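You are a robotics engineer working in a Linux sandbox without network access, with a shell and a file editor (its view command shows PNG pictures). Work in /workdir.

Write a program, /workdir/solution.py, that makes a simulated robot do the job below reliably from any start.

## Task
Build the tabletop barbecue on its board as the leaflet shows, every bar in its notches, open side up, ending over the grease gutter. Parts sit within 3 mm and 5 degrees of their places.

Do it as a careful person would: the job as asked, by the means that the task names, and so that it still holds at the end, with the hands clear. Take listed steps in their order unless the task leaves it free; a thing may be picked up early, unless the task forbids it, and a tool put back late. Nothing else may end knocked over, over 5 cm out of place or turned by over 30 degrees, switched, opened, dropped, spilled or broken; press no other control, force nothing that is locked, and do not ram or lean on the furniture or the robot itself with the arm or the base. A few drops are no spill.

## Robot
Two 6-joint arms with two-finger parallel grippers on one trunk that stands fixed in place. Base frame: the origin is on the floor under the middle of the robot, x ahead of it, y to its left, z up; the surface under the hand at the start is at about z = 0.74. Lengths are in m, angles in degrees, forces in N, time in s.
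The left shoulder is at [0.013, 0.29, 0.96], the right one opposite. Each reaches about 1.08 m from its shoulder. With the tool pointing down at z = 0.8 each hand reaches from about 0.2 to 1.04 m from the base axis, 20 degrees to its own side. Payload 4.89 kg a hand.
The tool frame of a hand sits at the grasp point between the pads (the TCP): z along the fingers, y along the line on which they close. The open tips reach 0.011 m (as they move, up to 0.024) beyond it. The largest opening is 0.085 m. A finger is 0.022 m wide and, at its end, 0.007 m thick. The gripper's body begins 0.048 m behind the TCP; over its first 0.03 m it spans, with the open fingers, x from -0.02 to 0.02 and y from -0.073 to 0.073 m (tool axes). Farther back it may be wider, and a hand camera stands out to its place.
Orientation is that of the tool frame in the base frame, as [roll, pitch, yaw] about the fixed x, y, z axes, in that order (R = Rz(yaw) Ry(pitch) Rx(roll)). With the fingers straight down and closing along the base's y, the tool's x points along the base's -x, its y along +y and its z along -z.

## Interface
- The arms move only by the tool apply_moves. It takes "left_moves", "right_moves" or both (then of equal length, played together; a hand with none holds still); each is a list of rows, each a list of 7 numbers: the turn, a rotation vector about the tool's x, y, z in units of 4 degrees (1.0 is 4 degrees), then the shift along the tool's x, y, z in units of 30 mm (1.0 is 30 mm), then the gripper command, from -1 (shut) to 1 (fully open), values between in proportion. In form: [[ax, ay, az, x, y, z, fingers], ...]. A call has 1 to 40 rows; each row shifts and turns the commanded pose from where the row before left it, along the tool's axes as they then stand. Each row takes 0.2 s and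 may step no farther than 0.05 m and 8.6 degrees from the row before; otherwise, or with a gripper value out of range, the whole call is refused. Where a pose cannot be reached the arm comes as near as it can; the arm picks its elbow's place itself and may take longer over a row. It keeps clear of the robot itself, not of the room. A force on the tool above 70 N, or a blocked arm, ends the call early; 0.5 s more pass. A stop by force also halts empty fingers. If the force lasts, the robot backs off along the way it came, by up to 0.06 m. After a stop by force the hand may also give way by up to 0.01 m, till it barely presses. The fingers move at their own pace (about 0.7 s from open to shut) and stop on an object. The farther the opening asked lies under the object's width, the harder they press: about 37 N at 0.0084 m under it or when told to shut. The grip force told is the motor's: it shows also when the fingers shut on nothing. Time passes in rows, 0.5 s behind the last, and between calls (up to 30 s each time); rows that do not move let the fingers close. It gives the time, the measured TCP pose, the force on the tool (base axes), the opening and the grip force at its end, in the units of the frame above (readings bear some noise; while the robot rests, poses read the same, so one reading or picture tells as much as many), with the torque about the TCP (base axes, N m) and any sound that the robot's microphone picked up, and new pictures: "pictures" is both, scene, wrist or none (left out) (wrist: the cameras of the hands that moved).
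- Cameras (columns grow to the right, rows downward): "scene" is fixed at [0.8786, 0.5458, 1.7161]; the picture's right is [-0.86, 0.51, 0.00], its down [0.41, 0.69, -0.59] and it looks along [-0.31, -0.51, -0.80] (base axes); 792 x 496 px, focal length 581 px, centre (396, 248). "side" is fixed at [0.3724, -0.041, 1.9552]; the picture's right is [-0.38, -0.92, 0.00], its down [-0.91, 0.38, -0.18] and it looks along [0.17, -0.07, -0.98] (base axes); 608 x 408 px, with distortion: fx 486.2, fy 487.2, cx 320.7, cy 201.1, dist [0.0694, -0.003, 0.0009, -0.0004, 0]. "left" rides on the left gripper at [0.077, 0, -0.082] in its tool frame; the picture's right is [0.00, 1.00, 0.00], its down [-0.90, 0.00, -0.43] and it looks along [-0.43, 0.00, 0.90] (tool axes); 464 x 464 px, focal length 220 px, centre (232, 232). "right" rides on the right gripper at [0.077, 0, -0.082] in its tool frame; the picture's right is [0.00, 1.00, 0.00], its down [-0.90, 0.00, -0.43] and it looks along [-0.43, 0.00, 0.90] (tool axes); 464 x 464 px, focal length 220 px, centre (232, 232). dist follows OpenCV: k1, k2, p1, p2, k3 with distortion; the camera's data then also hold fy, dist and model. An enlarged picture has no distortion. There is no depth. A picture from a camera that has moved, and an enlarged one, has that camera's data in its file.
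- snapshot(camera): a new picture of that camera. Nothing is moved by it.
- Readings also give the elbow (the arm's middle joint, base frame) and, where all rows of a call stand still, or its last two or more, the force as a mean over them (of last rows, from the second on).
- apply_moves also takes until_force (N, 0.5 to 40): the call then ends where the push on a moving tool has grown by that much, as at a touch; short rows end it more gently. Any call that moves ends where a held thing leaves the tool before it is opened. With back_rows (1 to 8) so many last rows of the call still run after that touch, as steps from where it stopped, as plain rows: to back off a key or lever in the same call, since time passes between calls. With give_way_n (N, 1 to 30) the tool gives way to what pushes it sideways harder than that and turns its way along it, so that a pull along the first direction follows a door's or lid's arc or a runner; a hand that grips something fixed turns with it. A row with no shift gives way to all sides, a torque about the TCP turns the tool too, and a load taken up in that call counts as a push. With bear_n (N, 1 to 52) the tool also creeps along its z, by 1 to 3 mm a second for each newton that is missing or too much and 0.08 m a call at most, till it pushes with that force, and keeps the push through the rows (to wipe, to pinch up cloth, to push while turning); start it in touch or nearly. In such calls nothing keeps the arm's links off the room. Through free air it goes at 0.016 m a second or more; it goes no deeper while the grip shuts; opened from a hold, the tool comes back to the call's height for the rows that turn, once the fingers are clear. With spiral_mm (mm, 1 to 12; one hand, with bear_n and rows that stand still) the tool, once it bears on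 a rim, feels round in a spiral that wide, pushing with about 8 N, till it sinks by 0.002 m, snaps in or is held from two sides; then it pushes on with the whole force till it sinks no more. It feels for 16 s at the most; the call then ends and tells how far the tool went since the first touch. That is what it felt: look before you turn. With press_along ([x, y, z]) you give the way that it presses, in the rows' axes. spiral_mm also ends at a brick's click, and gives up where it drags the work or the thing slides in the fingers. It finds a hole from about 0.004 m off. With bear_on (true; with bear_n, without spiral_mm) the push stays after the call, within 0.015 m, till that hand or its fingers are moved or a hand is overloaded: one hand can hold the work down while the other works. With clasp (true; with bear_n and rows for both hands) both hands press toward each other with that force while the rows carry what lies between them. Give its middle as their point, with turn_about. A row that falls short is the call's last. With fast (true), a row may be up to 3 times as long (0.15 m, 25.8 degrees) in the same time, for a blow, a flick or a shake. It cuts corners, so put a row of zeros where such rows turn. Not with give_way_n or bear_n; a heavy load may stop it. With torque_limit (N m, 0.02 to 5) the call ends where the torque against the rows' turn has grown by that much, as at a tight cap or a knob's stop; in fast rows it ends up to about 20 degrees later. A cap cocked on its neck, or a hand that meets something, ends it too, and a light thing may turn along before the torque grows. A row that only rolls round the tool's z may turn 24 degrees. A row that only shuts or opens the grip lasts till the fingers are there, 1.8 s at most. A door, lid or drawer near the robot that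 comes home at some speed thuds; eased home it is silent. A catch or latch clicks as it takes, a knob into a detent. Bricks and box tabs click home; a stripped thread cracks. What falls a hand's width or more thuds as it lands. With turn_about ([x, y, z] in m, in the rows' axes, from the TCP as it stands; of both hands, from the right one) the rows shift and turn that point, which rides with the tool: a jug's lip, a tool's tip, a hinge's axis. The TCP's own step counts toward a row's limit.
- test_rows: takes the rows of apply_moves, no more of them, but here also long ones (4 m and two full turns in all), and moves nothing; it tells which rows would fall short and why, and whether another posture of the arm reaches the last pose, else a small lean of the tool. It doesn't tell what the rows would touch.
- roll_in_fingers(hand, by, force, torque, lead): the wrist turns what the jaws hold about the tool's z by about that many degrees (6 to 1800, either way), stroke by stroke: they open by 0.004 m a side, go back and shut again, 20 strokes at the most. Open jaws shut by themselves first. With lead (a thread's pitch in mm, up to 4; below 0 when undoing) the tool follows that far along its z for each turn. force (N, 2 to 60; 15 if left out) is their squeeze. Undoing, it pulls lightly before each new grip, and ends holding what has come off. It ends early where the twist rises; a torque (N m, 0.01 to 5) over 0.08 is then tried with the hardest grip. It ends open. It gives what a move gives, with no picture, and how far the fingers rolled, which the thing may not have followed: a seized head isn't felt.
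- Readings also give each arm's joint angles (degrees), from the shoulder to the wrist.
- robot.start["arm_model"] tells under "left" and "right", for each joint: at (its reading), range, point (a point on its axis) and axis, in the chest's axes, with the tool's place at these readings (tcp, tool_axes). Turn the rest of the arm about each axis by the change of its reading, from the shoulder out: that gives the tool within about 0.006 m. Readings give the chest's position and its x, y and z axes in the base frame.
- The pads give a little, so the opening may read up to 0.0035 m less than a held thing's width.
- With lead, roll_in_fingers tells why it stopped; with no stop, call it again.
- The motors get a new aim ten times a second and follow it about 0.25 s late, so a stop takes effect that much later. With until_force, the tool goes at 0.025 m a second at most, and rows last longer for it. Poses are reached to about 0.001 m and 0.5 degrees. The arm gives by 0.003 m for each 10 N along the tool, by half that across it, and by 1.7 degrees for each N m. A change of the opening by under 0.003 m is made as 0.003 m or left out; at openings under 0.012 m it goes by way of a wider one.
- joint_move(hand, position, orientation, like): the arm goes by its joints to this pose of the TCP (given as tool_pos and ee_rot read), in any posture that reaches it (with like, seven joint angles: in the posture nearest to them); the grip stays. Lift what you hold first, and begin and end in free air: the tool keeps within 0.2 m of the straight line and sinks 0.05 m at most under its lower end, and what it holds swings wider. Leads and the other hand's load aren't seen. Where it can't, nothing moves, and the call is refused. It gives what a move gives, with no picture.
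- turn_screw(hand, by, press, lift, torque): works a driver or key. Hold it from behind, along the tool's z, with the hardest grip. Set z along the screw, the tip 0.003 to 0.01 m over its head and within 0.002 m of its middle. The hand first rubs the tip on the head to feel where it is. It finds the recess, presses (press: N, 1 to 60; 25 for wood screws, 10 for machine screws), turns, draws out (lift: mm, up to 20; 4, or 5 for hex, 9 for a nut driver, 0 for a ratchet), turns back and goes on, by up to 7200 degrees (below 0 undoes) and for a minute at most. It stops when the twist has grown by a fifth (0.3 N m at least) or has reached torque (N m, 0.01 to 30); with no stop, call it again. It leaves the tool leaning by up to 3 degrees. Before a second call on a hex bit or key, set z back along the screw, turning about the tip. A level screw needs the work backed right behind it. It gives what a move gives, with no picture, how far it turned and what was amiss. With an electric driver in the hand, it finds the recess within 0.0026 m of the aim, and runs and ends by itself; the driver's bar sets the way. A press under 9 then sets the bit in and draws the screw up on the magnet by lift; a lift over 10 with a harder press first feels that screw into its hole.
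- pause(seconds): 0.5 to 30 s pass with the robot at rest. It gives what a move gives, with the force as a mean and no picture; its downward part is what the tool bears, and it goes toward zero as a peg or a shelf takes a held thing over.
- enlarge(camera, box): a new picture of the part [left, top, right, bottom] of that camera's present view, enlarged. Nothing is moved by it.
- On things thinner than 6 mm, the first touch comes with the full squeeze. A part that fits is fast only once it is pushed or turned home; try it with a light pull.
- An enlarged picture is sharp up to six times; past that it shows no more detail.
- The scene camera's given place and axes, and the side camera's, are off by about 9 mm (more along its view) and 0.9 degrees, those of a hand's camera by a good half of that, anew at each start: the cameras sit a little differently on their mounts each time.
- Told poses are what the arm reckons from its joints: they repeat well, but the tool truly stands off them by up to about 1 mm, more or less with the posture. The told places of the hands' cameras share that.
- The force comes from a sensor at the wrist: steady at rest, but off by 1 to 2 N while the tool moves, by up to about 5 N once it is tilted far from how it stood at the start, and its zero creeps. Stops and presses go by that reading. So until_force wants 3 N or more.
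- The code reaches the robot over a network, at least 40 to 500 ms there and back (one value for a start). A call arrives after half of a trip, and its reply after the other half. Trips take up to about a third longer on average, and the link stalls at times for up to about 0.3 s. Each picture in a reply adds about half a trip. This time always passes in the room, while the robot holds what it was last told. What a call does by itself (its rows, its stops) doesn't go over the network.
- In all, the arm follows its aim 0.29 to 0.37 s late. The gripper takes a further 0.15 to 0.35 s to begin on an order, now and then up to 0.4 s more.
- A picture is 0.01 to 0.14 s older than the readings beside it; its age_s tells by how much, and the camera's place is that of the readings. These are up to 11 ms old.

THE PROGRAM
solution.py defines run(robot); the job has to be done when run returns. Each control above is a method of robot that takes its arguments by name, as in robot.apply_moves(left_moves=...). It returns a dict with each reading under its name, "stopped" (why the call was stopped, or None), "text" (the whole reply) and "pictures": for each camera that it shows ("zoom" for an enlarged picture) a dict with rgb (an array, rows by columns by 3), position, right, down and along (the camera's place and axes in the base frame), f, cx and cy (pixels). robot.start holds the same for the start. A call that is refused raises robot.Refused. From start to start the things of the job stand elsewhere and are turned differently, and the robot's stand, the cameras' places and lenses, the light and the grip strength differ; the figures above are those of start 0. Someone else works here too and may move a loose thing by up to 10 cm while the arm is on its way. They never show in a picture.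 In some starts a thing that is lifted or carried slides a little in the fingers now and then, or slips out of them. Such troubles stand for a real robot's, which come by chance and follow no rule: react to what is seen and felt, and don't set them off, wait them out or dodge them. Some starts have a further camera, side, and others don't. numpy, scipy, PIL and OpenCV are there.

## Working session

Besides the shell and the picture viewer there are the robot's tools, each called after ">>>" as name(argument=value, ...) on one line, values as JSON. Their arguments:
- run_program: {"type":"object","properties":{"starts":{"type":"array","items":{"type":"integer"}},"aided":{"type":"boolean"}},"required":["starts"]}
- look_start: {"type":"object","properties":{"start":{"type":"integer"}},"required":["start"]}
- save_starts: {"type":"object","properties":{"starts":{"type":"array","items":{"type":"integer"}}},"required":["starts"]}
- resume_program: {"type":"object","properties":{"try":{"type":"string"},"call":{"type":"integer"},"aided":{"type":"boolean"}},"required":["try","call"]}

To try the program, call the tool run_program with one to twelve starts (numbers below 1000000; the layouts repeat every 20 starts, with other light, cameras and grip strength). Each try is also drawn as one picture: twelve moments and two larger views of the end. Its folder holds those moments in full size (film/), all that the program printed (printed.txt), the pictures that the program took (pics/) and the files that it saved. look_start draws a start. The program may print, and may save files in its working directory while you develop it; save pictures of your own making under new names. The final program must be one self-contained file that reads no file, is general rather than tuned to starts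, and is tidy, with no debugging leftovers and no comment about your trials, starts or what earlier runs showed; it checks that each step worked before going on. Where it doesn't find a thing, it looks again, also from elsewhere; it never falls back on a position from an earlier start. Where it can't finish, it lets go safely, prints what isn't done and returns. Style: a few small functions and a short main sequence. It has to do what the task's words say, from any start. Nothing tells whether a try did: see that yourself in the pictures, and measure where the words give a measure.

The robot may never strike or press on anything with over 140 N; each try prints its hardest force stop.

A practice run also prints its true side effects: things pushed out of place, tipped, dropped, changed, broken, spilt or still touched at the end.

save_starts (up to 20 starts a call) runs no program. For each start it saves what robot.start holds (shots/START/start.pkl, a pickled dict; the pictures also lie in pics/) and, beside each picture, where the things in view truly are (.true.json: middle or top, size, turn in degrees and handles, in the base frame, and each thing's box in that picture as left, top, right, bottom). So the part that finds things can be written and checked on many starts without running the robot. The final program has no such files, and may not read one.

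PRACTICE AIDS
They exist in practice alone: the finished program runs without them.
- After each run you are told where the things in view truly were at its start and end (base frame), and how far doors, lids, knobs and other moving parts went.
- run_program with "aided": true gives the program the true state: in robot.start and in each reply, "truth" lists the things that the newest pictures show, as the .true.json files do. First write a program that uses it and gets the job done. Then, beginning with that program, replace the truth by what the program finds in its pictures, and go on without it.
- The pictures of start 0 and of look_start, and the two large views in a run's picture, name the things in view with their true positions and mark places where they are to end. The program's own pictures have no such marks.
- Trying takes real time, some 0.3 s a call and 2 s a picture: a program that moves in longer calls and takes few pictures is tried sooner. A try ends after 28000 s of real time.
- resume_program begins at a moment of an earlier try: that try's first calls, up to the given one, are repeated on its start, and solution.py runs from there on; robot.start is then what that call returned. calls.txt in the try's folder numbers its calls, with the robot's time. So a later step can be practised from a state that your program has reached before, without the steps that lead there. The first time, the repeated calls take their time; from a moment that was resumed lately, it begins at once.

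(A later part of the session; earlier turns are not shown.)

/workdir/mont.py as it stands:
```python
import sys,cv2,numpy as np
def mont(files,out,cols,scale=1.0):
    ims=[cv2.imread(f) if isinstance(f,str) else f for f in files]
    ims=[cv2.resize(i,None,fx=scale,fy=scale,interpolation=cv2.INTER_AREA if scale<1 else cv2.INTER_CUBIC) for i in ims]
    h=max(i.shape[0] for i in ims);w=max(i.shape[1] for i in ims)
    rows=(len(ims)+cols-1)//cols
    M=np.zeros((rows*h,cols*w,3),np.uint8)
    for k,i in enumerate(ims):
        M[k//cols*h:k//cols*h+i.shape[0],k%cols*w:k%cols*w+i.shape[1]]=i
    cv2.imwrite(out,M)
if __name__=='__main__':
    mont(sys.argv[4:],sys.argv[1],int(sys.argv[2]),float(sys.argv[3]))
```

View /workdir/v/a.png

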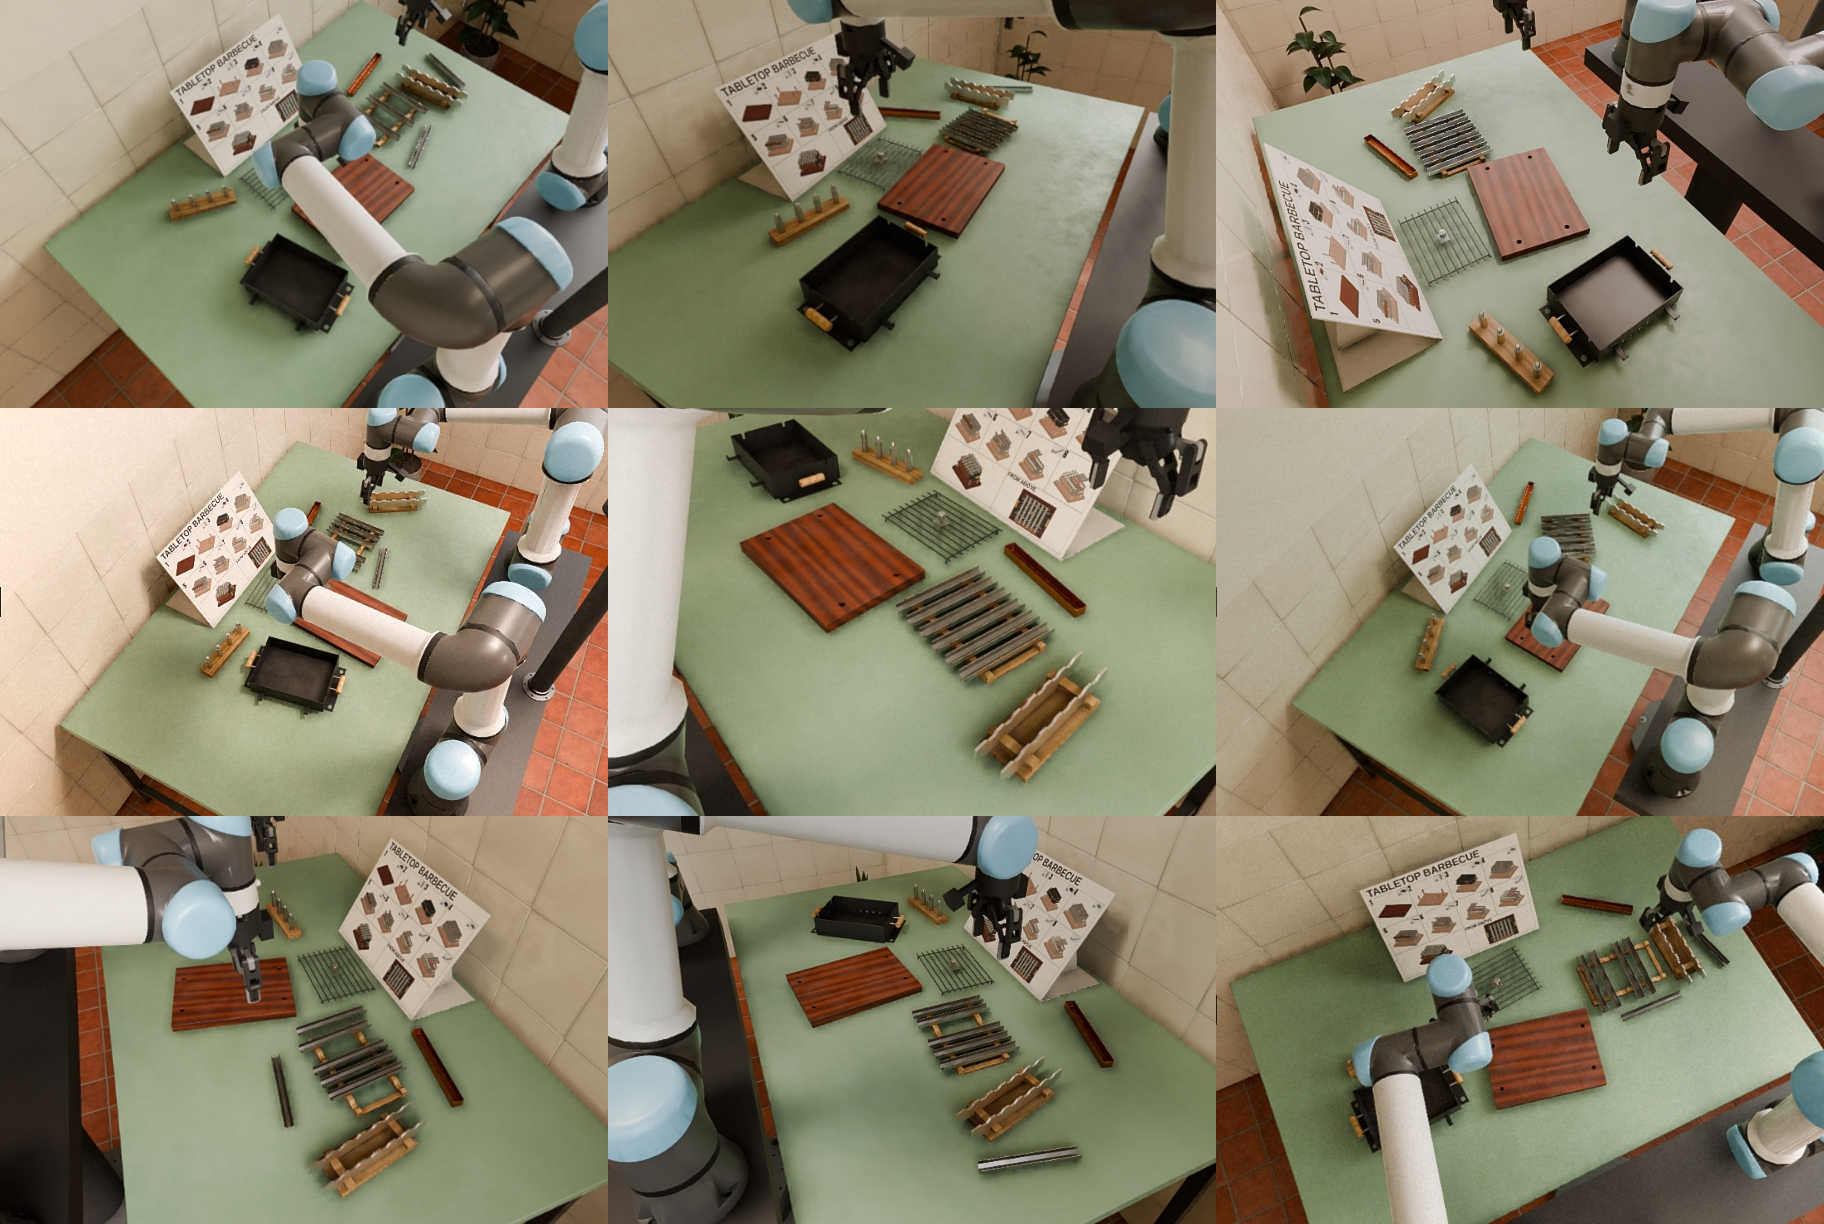

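View /workdir/v/b.png

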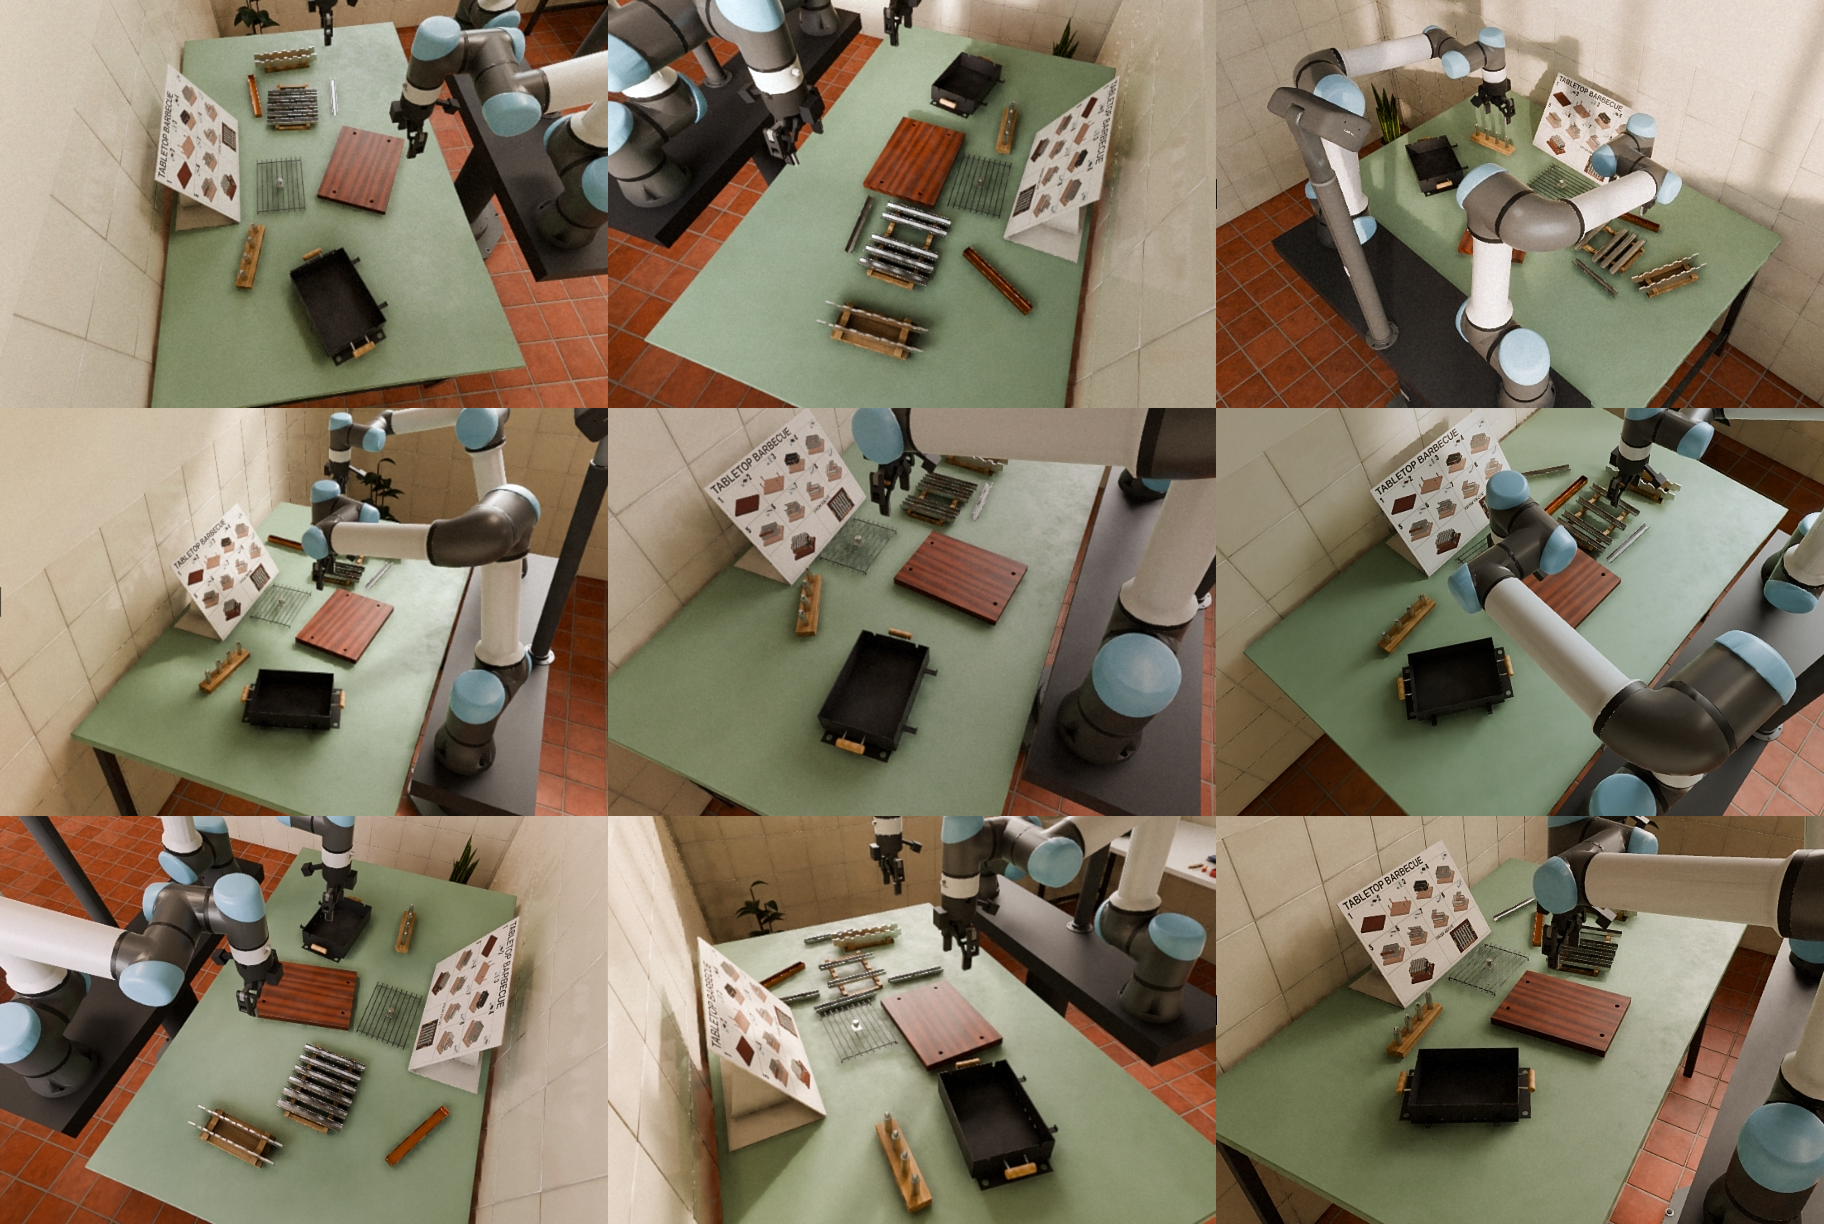

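```bash
cd /workdir; cat > summ2.py <<'E'
import json,pickle,glob,numpy as np
for s in range(20):
    things={}
    for f in glob.glob(f'shots/{s}/pics/*.true.json'):
        for t in json.load(open(f))['things']:
            things[(t['name'],tuple(t['centre']))]=t
    print(s,[(t['centre'],t['yaw'],t['tilt']) for k,t in sorted(things.items()) if t['name']=='grill bar' and (t['centre'][2]!=0.76 or t['tilt'])], {k for t in things.values() for k in t}-{'name','centre','size','yaw','tilt','foot_top_z','box'}, [(t['name'],t['tilt']) for t in things.values() if t['tilt'] and t['name']!='grill bar'])
E
python3 summ2.py
```

```text
0 [] set() []
1 [([0.491, -0.281, 0.748], 18.0, 0), ([0.619, -0.594, 0.748], -104.0, 0), ([0.725, -0.208, 0.759], -89.0, 12)] set() []
2 [([0.627, -0.593, 0.748], -63.0, 0)] set() []
3 [] set() []
4 [([0.5, -0.238, 0.748], -165.0, 0)] set() []
5 [] set() []
6 [] set() []
7 [([0.556, -0.248, 0.748], -9.0, 0), ([0.736, -0.104, 0.748], 93.0, 0)] set() []
8 [([0.579, -0.578, 0.748], 75.0, 0)] set() []
9 [([0.502, -0.291, 0.748], 178.0, 0), ([0.609, -0.524, 0.748], -77.0, 0)] set() []
10 [([0.604, -0.233, 0.748], 174.0, 0)] set() []
11 [([0.59, -0.314, 0.748], -174.0, 0)] set() []
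12 [([0.507, -0.291, 0.748], 175.0, 0)] set() []
13 [([0.49, -0.297, 0.748], -11.0, 0), ([0.655, -0.594, 0.748], 72.0, 0)] set() []
14 [([0.51, -0.239, 0.748], -176.0, 0)] set() []
15 [([0.487, -0.269, 0.748], -4.0, 0), ([0.87, -0.319, 0.748], 144.0, 0)] set() []
16 [] set() []
17 [([0.517, -0.051, 0.748], 87.0, 0), ([0.695, -0.42, 0.748], -90.0, 0), ([0.758, -0.015, 0.748], -87.0, 0), ([0.909, -0.093, 0.748], 87.0, 0)] set() []
18 [] set() []
19 [([0.96, -0.361, 0.748], -16.0, 0)] set() []
```

```bash
cd /workdir; cat > lib0.py <<'E'
import numpy as np, cv2, pickle, json
from scipy.spatial.transform import Rotation as Rot
def Rof(e): return Rot.from_euler('xyz',e,degrees=True).as_matrix()
def down(yaw,pitch=0):
    # tool x points along azimuth yaw+180; pitch>0 leans the fingers toward azimuth yaw
    return Rot.from_euler('z',yaw,degrees=True).as_matrix()@Rot.from_euler('y',-pitch,degrees=True).as_matrix()@np.diag([-1.,1,-1])
CAM=np.array([0.077,0,-0.082]); CAX=np.array([-0.4293,0,0.9032])
class B:
    def __init__(s,robot):
        s.r=robot; s.last=robot.start; s.g={'left':1,'right':1}; s.n=0
    def pose(s,h): return np.array(s.last[h+'_tool_pos']),Rof(s.last[h+'_ee_rot'])
    def rows(s,h,p,R,g,step=0.04,ang=8):
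        p0,R0=s.pose(h); p=np.array(p,float)
        rv=Rot.from_matrix(R0.T@R).as_rotvec(); n=int(max(1,np.ceil(np.linalg.norm(p-p0)/step),np.ceil(np.degrees(np.linalg.norm(rv))/ang)))
        out=[];Rc=R0
        for i in range(n):
            out.append([*(np.degrees(rv)/n/4),*(Rc.T@(p-p0)/n/0.03),g]); Rc=Rc@Rot.from_rotvec(rv/n).as_matrix()
        return [[float(x) for x in r] for r in out]
    def go(s,h,p,R=None,g=None,step=0.04,**k):
        if R is None: R=s.pose(h)[1]
        if g is not None: s.g[h]=g
        rows=s.rows(h,p,R,s.g[h],step)
        for i in range(0,len(rows),40):
            s.last=s.r.apply_moves(**{h+'_moves':rows[i:i+40]},**k)
            if s.last['stopped']: break
        q,Q=s.pose(h)
        print('go',h,np.round(p,4),'err',np.round((q-p)*1000,1),round(np.degrees(Rot.from_matrix(Q.T@R).magnitude()),2),s.last['stopped'],s.last[h+'_contact_force'],s.last[h+'_grip_width'],s.last[h+'_joint angles'],s.last['time'])
        return s.last
    def view(s,h,target,dist,yaw,pitch):
        R=down(yaw,pitch); p=np.array(target)-R@CAX*dist-R@CAM
        return s.go(h,p,R)
    def zoom(s,h,P,half,name):
        p,R=s.pose(h); c=p+R@CAM; d=R.T@(np.array(P)-c)
        z=d@CAX; u=232+219.9*d[1]/z; v=232+219.9*(d@[-0.9032,0,-0.4293])/z; r=219.9*half/z
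        box=[max(0,u-r),max(0,v-r),min(464,u+r),min(464,v+r)]
        o=s.r.enlarge(camera=h,box=[int(round(b)) for b in box]); s.save(o,'zoom',name,h); return o
    def snap(s,h,name):
        o=s.r.snapshot(camera=h); s.save(o,h,name,h); return o
    def save(s,o,k,name,h):
        pic=dict(o['pictures'][k]); 
        if h in s.g: pic['tcp']=s.pose(h)
        pic['truth']=o.get('truth')
        pickle.dump(pic,open(name+'.pkl','wb')); cv2.imwrite(name+'.png',pic['rgb'][...,::-1])
E
cat lib0.py > solution.py; cat >> solution.py <<'E'
def run(robot):
    b=B(robot)
    print(robot.start.get('truth'))
    b.view('left',[0.97,-0.03,0.88],0.33,0,30)
    o=b.snap('left','leaf'); print(o['text'],o.keys())
    o=b.zoom('left',[0.97,-0.03,0.88],0.2,'leafz'); print(o['text'],{k:v for k,v in o['pictures']['zoom'].items() if k!='rgb'},o['pictures']['zoom']['rgb'].shape)
    print(b.last['text'])
    b.view('left',[0.529,0.32,0.77],0.3,20,0)
    b.zoom('left',[0.529,0.32,0.77],0.17,'box1')
    b.view('left',[0.529,0.32,0.77],0.3,20,-25.4)
    b.zoom('left',[0.529,0.32,0.77],0.17,'box2')
E
```

```text
(no output)
```

>>> run_program(starts=[0], aided=true)

```text
start 0: the program ran to its end; ended at 9 s after 7 calls; force stops 0; side effects: none; picture: runs/002_start0/film.png
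truly, at the start (base frame, m): grill board middle [0.499, -0.048, 0.752], turned -82.0 degrees; grill leg middle [0.748, 0.29, 0.781], turned -73.0 degrees; grill leg middle [0.762, 0.244, 0.781], turned -73.0 degrees; grill leg middle [0.776, 0.198, 0.781], turned -73.0 degrees; grill leg middle [0.79, 0.152, 0.781], turned -73.0 degrees; black firebox middle [0.529, 0.32, 0.769], turned -70.0 degrees; coal grate middle [0.761, -0.03, 0.759], turned -95.0 degrees; notched rail middle [0.621, -0.547, 0.769], turned -25.0 degrees; notched rail middle [0.602, -0.587, 0.769], turned -25.0 degrees; grill bar middle [0.625, -0.271, 0.76], turned -92.0 degrees; grill bar middle [0.624, -0.307, 0.76], turned -92.0 degrees; grill bar middle [0.623, -0.343, 0.76], turned -92.0 degrees; grill bar middle [0.622, -0.379, 0.76], turned -92.0 degrees; grill bar middle [0.621, -0.415, 0.76], turned -92.0 degrees; grill bar middle [0.62, -0.451, 0.76], turned -92.0 degrees; copper grease gutter middle [0.827, -0.418, 0.75], turned 126.0 degrees
truly, at the end (base frame, m): grill board middle [0.499, -0.048, 0.752], turned -82.0 degrees; grill leg middle [0.748, 0.29, 0.781], turned -73.0 degrees; grill leg middle [0.762, 0.244, 0.781], turned -73.0 degrees; grill leg middle [0.776, 0.198, 0.781], turned -73.0 degrees; grill leg middle [0.79, 0.152, 0.781], turned -73.0 degrees; black firebox middle [0.529, 0.32, 0.769], turned -70.0 degrees; coal grate middle [0.761, -0.03, 0.759], turned -95.0 degrees; notched rail middle [0.621, -0.547, 0.769], turned -25.0 degrees; notched rail middle [0.602, -0.587, 0.769], turned -25.0 degrees; grill bar middle [0.625, -0.271, 0.76], turned -92.0 degrees; grill bar middle [0.624, -0.307, 0.76], turned -92.0 degrees; grill bar middle [0.623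, -0.343, 0.76], turned -92.0 degrees; grill bar middle [0.622, -0.379, 0.76], turned -92.0 degrees; grill bar middle [0.621, -0.415, 0.76], turned -92.0 degrees; grill bar middle [0.62, -0.451, 0.76], turned -92.0 degrees; copper grease gutter middle [0.827, -0.418, 0.75], turned 126.0 degrees
0.184, 0.016], 'yaw': -92.0, 'tilt': 0, 'foot_top_z': [0.752, 0.768]}, {'name': 'grill bar', 'centre': [0.624, -0.307, 0.76], 'size': [0.02, 0.184, 0.016], 'yaw': -92.0, 'tilt': 0, 'foot_top_z': [0.752, 0.768]}, {'name': 'grill bar', 'centre': [0.623, -0.343, 0.76], 'size': [0.02, 0.184, 0.016], 'yaw': -92.0, 'tilt': 0, 'foot_top_z': [0.752, 0.768]}, {'name': 'grill bar', 'centre': [0.622, -0.379, 0.76], 'size': [0.02, 0.184, 0.016], 'yaw': -92.0, 'tilt': 0, 'foot_top_z': [0.752, 0.768]}, {'name': 'grill bar', 'centre': [0.621, -0.415, 0.76], 'size': [0.02, 0.184, 0.016], 'yaw': -92.0, 'tilt': 0, 'foot_top_z': [0.752, 0.768]}, {'name': 'grill bar', 'centre': [0.62, -0.451, 0.76], 'size': [0.02, 0.184, 0.016], 'yaw': -92.0, 'tilt': 0, 'foot_top_z': [0.752, 0.768]}, {'name': 'copper grease gutter', 'centre': [0.827, -0.418, 0.75], 'size': [0.212, 0.025, 0.02], 'yaw': 126.0, 'tilt': 0, 'foot_top_z': [0.74, 0.76]}]
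go left [ 0.806  -0.03    1.0348] err [-0.3  0.4 -0.3] 0.14 None [-0.7, -0.5, 0.7] 0.0853 [25.7, 42.2, 0.0, 59.0, 128.6, 102.5, 22.8] 1.9
taken dict_keys(['stopped', 'text', 'taken', 'truth', 'pictures'])
1.74 times; it has an f, cx and cy of its own {'position': array([ 0.6987, -0.0291,  1.0662]), 'right': array([-6.0e-04,  1.0e+00, -1.2e-03]), 'down': array([0.5665, 0.0014, 0.8241]), 'along': array([ 8.241e-01, -2.000e-04, -5.665e-01]), 'f': 382.2, 'cx': 232.9, 'cy': 231.1, 'age_s': 0.088} (464, 464, 3)
time: 1.9
left_tool_pos: [0.8057, -0.0296, 1.0345]
left_ee_rot: [-180.0, 29.9, -179.9]
left_contact_force: [-0.7, -0.5, 0.7]
left_wrist_torque: [0.03, -0.03, 0.07]
left_grip_width: 0.0853
left_finger_force: 0.1
left_joint angles: [25.7, 42.2, 0.0, 59.0, 128.6, 102.5, 22.8]
left_elbow: [0.3141, 0.29, 1.2749]
right_tool_pos: [0.6213, -0.4411, 1.0599]
right_ee_rot: [-180.0, 0.0, -180.0]
right_contact_force: [-0.4, 0.1, 0.2]
right_wrist_torque: [0.0, -0.05, 0.01]
right_grip_width: 0.0853
right_finger_force: 0.1
right_joint angles: [-15.9, 8.3, 0.0, 93.2, 101.6, 90.0, -15.9]
right_elbow: [0.1209, -0.4301, 1.3811]
left joints allow a turn about the tool's z of: [190.0, -150.0]
chest position: [-0.0001, 0.0001, 0.9602]
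chest axes: [[1.0, -0.0001, 0.0001], [0.0001, 1.0, 0.0], [-0.0001, 0.0, 1.0]]
go left [0.4803 0.3023 0.959 ] err [ 0.2  0.5 -0.5] 0.44 None [0.8, 0.6, 0.1] 0.0853 [-2.4, -4.4, 0.0, 122.4, 118.4, 89.8, 17.5] 6.3
go left [0.5612 0.3317 0.9629] err [ 0.6 -0.6 -0.4] 0.42 None [1.3, 1.3, 1.0] 0.0853 [-7.7, 18.1, 0.0, 93.0, 85.9, 85.1, 11.2] 8.6
```

```bash
cd /workdir; ls -R runs | head -50; cat runs/002*/calls.txt; cd runs/002*; python3 ../../mont.py ../../v/a.png 2 1.6 leaf.png leafz.png box1.png box2.png
```

```text
runs:
002_start0

runs/002_start0:
box1.pkl
box1.png
box2.pkl
box2.png
calls.txt
film
film.png
leaf.pkl
leaf.png
leafz.pkl
leafz.png
pics
printed.txt
solution.py

runs/002_start0/film:
00_0s.png
01_0s.png
02_0s.png
03_6s.png
04_6s.png
05_6s.png
06_6s.png
07_6s.png
08_6s.png
09_9s.png
10_9s.png
11_9s.png

runs/002_start0/pics:
000_left.json
000_left.png
000_right.json
000_right.png
000_scene.json
000_scene.png
000_side.json
000_side.png
002_left.json
002_left.png
003_zoom.json
003_zoom.png
006_zoom.json
006_zoom.png
008_zoom.json
008_zoom.png
1 1.9 s apply_moves
2 2.2 s snapshot
3 2.8 s enlarge
4 6.3 s apply_moves
5 6.6 s enlarge
6 8.6 s apply_moves
7 8.9 s enlarge
```

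View /workdir/v/a.png

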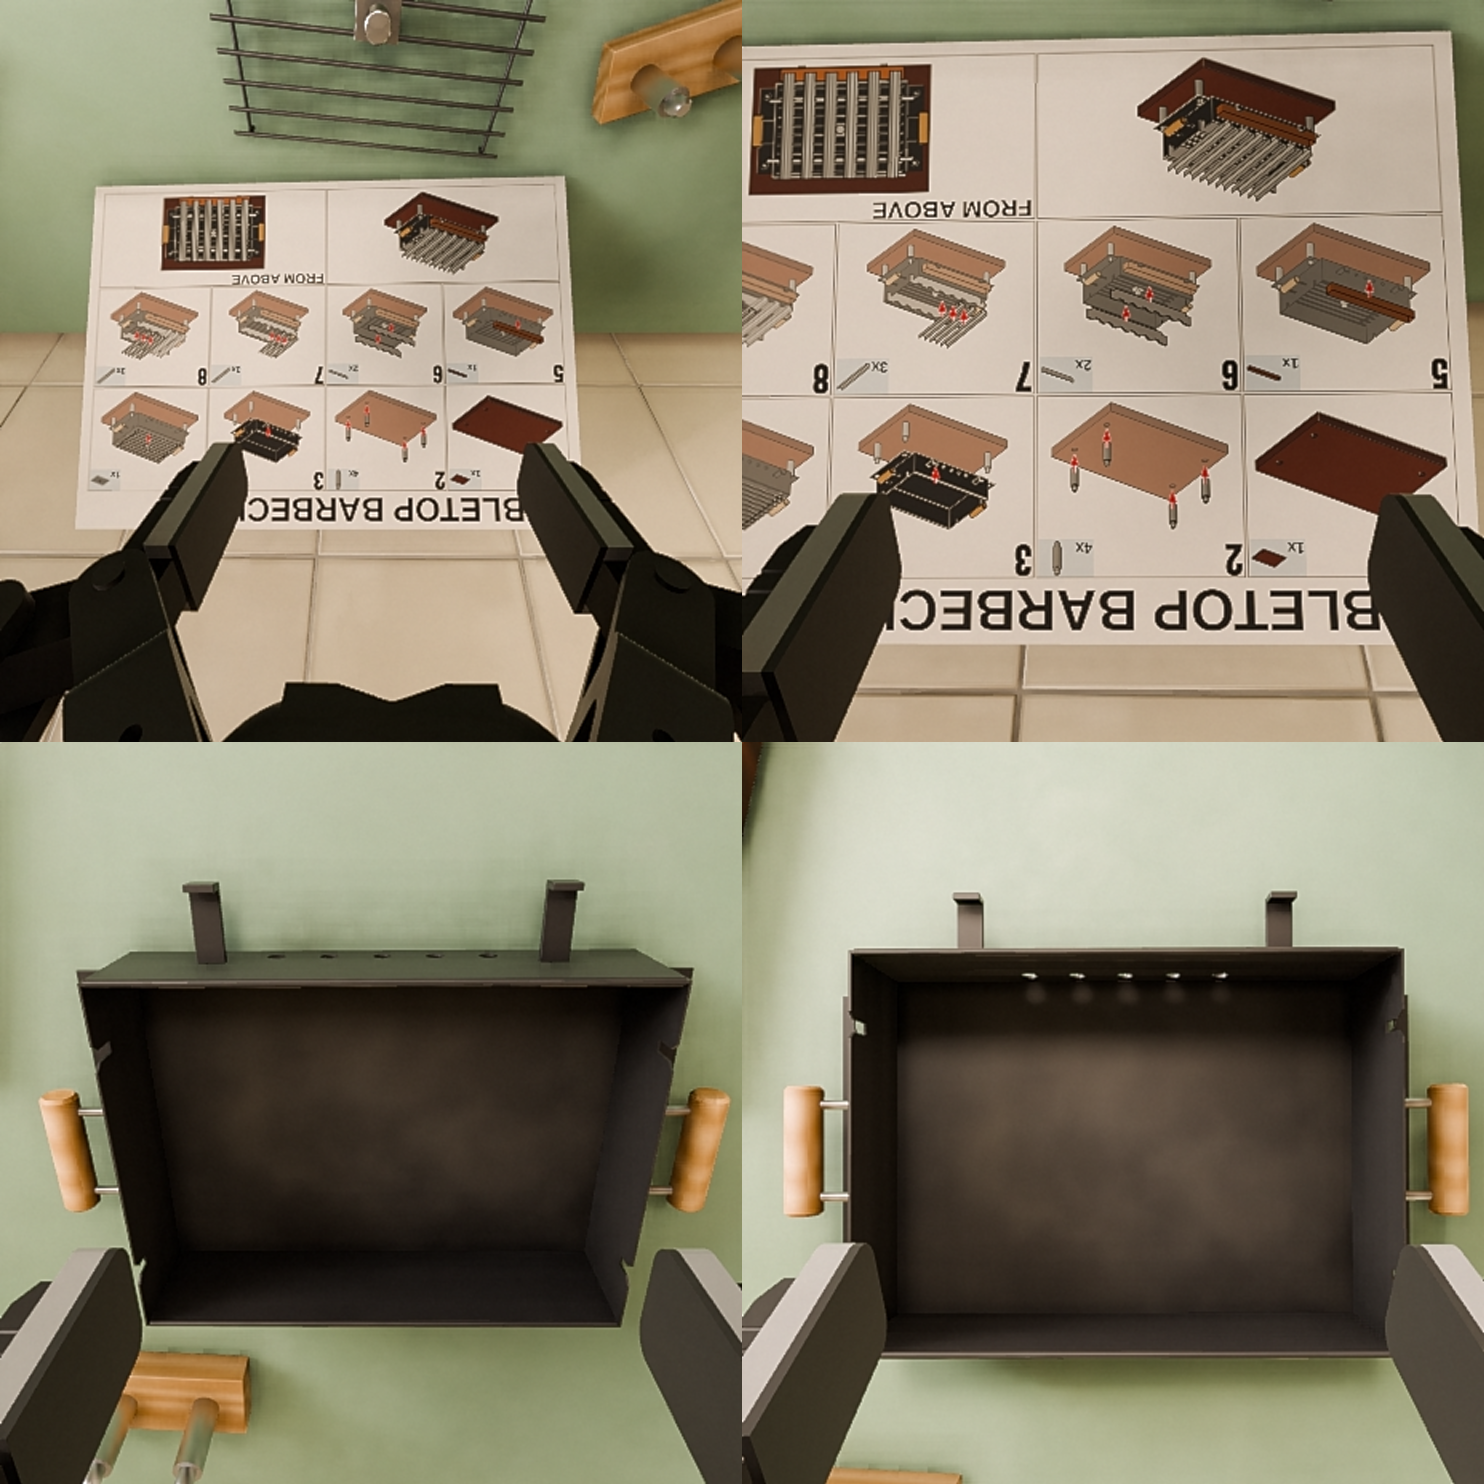

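```bash
cd /workdir; cat lib0.py > solution.py; cat >> solution.py <<'E'
def run(robot):
    b=B(robot)
    b.view('left',[0.97,-0.03,0.88],0.33,0,30)
    b.go('left',b.pose('left')[0]+[0.0,0,0.04],down(0,40))
    o=b.snap('left','leaf')
    for i,(x,y) in enumerate([(50,60),(200,60),(50,150),(200,150)]):
        o=robot.enlarge(camera='left',box=[x,y,x+160,y+160]); b.save(o,'zoom',f'leaf{i}','left')
    # legs
    L=[0.769,0.221,0.78]
    b.view('left',L,0.27,17,0); b.zoom('left',L,0.11,'legs0')
    b.view('left',L,0.25,17,40); b.zoom('left',L,0.11,'legs1'); b.zoom('left',[0.776,0.198,0.785],0.05,'legs2')
    F=np.array([0.529,0.32,0.77]); ax=np.array([np.cos(np.radians(-70)),np.sin(np.radians(-70)),0]); ay=np.array([-ax[1],ax[0],0])
    b.view('left',F,0.33,20,0); b.zoom('left',F,0.17,'box0')
    b.view('left',F,0.33,20,30); b.zoom('left',F,0.17,'box1'); b.zoom('left',F+ax*0.07-ay*0.08,0.05,'box1h')
    b.view('left',F+ax*0.12,0.25,110,0); b.zoom('left',F+ax*0.12,0.11,'box2')
    b.view('left',F+ax*0.12,0.28,110,30); b.zoom('left',F+ax*0.12,0.11,'box3');b.zoom('left',F+ax*0.12-ay*0.05,0.05,'box3a');b.zoom('left',F+ax*0.12+ay*0.06,0.05,'box3b')
    b.view('left',F,0.33,20,0)
    b.view('left',F-ax*0.12,0.25,-70,0); b.zoom('left',F-ax*0.12,0.11,'box4')
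    b.view('left',F-ax*0.12,0.25,-70,45); b.zoom('left',F-ax*0.12,0.11,'box5');b.zoom('left',F-ax*0.12-ay*0.05,0.05,'box5a');b.zoom('left',F-ax*0.12+ay*0.06,0.05,'box5b')
    b.view('left',F,0.33,20,0)
    Bo=[0.499,-0.048,0.764]
    b.view('right',Bo,0.35,8,-10); b.zoom('right',Bo,0.18,'board0')
    b.view('right',Bo,0.35,8,15); b.zoom('right',Bo,0.18,'board1')
    G=[0.761,-0.03,0.75]
    b.view('right',G,0.3,-5,0); b.zoom('right',G,0.12,'grate0')
    b.view('right',G,0.3,-5,40); b.zoom('right',G,0.12,'grate1'); b.zoom('right',G,0.05,'grate2')
    A=[0.6225,-0.361,0.76]
    b.view('right',A,0.3,-2,-25); b.zoom('right',A,0.13,'bars0')
    b.view('right',A,0.3,-2,40); b.zoom('right',A,0.13,'bars1'); b.zoom('right',[0.53,-0.361,0.76],0.04,'bars2')
    U=[0.827,-0.418,0.75]
    b.view('right',U,0.3,36,-15); b.zoom('right',U,0.12,'gut0')
    b.view('right',U,0.3,-54,25); b.zoom('right',U,0.09,'gut1')
    N=[0.6115,-0.567,0.77]
    b.view('right',N,0.3,-25,0); b.zoom('right',N,0.13,'rail0')
    b.view('right',N,0.3,-115,40); b.zoom('right',N,0.13,'rail1');b.zoom('right',np.array(N)+[0.075,-0.035,0],0.05,'rail2');b.zoom('right',np.array(N)-[0.075,-0.035,0],0.05,'rail3')
    b.view('right',N,0.3,-115,0); b.zoom('right',N,0.13,'rail4')
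E
```

```text
(no output)
```

>>> run_program(starts=[0], aided=true)

```text
start 0: the program ran to its end; ended at 82 s after 57 calls; force stops 0; side effects: none; picture: runs/003_start0/film.png
truly, at the start (base frame, m): grill board middle [0.499, -0.048, 0.752], turned -82.0 degrees; grill leg middle [0.748, 0.29, 0.781], turned -73.0 degrees; grill leg middle [0.762, 0.244, 0.781], turned -73.0 degrees; grill leg middle [0.776, 0.198, 0.781], turned -73.0 degrees; grill leg middle [0.79, 0.152, 0.781], turned -73.0 degrees; black firebox middle [0.529, 0.32, 0.769], turned -70.0 degrees; coal grate middle [0.761, -0.03, 0.759], turned -95.0 degrees; notched rail middle [0.621, -0.547, 0.769], turned -25.0 degrees; notched rail middle [0.602, -0.587, 0.769], turned -25.0 degrees; grill bar middle [0.625, -0.271, 0.76], turned -92.0 degrees; grill bar middle [0.624, -0.307, 0.76], turned -92.0 degrees; grill bar middle [0.623, -0.343, 0.76], turned -92.0 degrees; grill bar middle [0.622, -0.379, 0.76], turned -92.0 degrees; grill bar middle [0.621, -0.415, 0.76], turned -92.0 degrees; grill bar middle [0.62, -0.451, 0.76], turned -92.0 degrees; copper grease gutter middle [0.827, -0.418, 0.75], turned 126.0 degrees
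truly, at the end (base frame, m): grill board middle [0.499, -0.048, 0.752], turned -82.0 degrees; grill leg middle [0.748, 0.29, 0.781], turned -73.0 degrees; grill leg middle [0.762, 0.244, 0.781], turned -73.0 degrees; grill leg middle [0.776, 0.198, 0.781], turned -73.0 degrees; grill leg middle [0.79, 0.152, 0.781], turned -73.0 degrees; black firebox middle [0.529, 0.32, 0.769], turned -70.0 degrees; coal grate middle [0.761, -0.03, 0.759], turned -95.0 degrees; notched rail middle [0.621, -0.547, 0.769], turned -25.0 degrees; notched rail middle [0.602, -0.587, 0.769], turned -25.0 degrees; grill bar middle [0.625, -0.271, 0.76], turned -92.0 degrees; grill bar middle [0.624, -0.307, 0.76], turned -92.0 degrees; grill bar middle [0.623, -0.343, 0.76], turned -92.0 degrees; grill bar middle [0.622, -0.379, 0.76], turned -92.0 degrees; grill bar middle [0.621, -0.415, 0.76], turned -92.0 degrees; grill bar middle [0.62, -0.451, 0.76], turned -92.0 degrees; copper grease gutter middle [0.827, -0.418, 0.75], turned 126.0 degrees
0, 120.6, 113.1, 90.1, 18.7] 14.7
go left [0.3749 0.2639 0.9248] err [-0.4  0.   0.5] 0.28 None [-0.2, -0.6, 0.2] 0.0853 [16.4, -16.7, 0.0, 151.2, 159.5, 107.5, 32.7] 16.9
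go left [0.5804 0.1787 0.9138] err [ 0.6 -0.9 -2. ] 0.41 None [0.8, 0.6, 0.2] 0.0853 [11.4, 17.7, 0.0, 104.8, 122.1, 89.8, 121.2] 21.5
go left [0.6121 0.0918 0.8964] err [-0.3  0.1 -0.1] 0.26 None [-0.1, 2.4, 1.1] 0.0853 [26.3, 39.5, 0.0, 72.1, 89.0, 110.4, 140.5] 23.7
go left [0.4682 0.2979 0.9861] err [ 0.5 -0.2  0.5] 0.25 None [1.0, 0.0, 0.7] 0.0853 [-1.8, -7.6, 0.0, 120.4, 112.7, 89.8, 18.3] 28.9
go left [0.4776 0.4613 0.9138] err [0.1 0.1 0.7] 0.22 None [0.5, -0.1, 0.5] 0.0853 [-24.3, -2.9, 0.0, 128.5, 125.8, 90.0, -94.5] 32.2
go left [0.4458 0.5485 0.8502] err [-0.5  0.5  0.4] 0.34 None [1.1, -1.7, -0.6] 0.0853 [-59.6, 11.0, 0.0, 129.5, 108.0, 56.7, -139.4] 34.9
go left [0.4682 0.2979 0.9861] err [-0.  -1.5 -1. ] 0.57 None [0.8, 0.7, 0.9] 0.0853 [-1.2, -7.3, 0.0, 120.4, 112.8, 90.5, 18.6] 40.0
go right [ 0.4678 -0.0524  1.0073] err [-0.2  0.3 -0.2] 0.36 None [0.2, -0.2, 0.5] 0.0853 [26.7, 12.9, 0.0, 93.8, 97.3, 87.2, 18.4] 43.1
go right [ 0.3689 -0.0663  0.9712] err [-0.2 -0.7  0.3] 0.41 None [-0.2, -0.2, -0.2] 0.0853 [35.7, -4.4, 0.0, 125.4, 134.4, 96.5, 26.9] 45.4
go right [ 0.7094 -0.0255  0.939 ] err [ 0.1  0.3 -0.5] 0.36 None [-0.3, -0.1, 0.4] 0.0853 [21.1, 39.8, 0.0, 65.8, 105.2, 90.0, 26.1] 48.7
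go right [ 0.6005 -0.016   0.8615] err [0.3 0.1 0.3] 0.56 None [0.2, -1.9, -0.7] 0.0853 [33.7, 34.5, 0.0, 110.0, 178.2, 113.8, 31.8] 51.3
go right [ 0.6554 -0.3621  0.9531] err [1.2 1.3 1. ] 0.39 None [-0.4, 0.2, 0.2] 0.0853 [-6.4, 31.2, 0.0, 74.8, 81.2, 92.1, -4.1] 56.2
go right [ 0.4615 -0.3554  0.8715] err [2.3 0.3 1.4] 1.2 None [-0.2, -1.0, -0.6] 0.0853 [-15.2, 7.4, 0.0, 159.2, 204.7, 81.8, -10.4] 59.4
go right [ 0.8261 -0.4187  0.9459] err [-0.1 -1.   1.2] 0.28 None [0.3, 0.3, -0.2] 0.0853 [-6.9, 48.4, 0.0, 47.7, 85.1, 100.0, -41.7] 64.3
go right [ 0.7525 -0.3154  0.8994] err [-0.7 -0.6 -0.3] 0.22 None [0.6, -1.1, 0.0] 0.0853 [4.8, 32.2, 0.0, 92.7, 138.6, 111.4, 56.2] 68.4
go right [ 0.5646 -0.5451  0.959 ] err [1.  0.1 0.8] 0.14 None [0.2, 0.0, 0.3] 0.0853 [-28.8, 7.5, 0.0, 109.7, 117.1, 90.0, -3.7] 72.3
go right [ 0.6796 -0.421   0.8815] err [-0.8  0.4 -0.6] 0.27 None [0.6, -0.7, 0.0] 0.0853 [0.6, 36.8, 0.0, 83.9, 100.8, 125.6, 121.7] 76.5
go right [ 0.6334 -0.5201  0.959 ] err [ 0.5 -1.  -0.8] 0.24 None [0.0, 0.1, 0.2] 0.0853 [-23.4, 15.4, 0.0, 100.2, 115.8, 89.8, 91.5] 81.2
```

```bash
cd /workdir/runs/003*; python3 -c "
import sys;sys.path.insert(0,'/workdir')
from mont import *
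mont([cv2.imread(f'leaf{i}.png')[::-1,::-1] for i in (3,2,1,0)],'../../v/a.png',2,1.6)"; python3 ../../mont.py ../../v/b.png 4 1 box0.png box1.png box1h.png box2.png box3.png box3a.png box3b.png box4.png box5.png box5a.png box5b.png legs2.png;  python3 ../../mont.py ../../v/c.png 4 1 legs0.png legs1.png board0.png grate0.png grate1.png grate2.png bars0.png bars1.png bars2.png gut0.png gut1.png rail0.png rail1.png rail2.png rail3.png rail4.png
```

```text
(no output)
```

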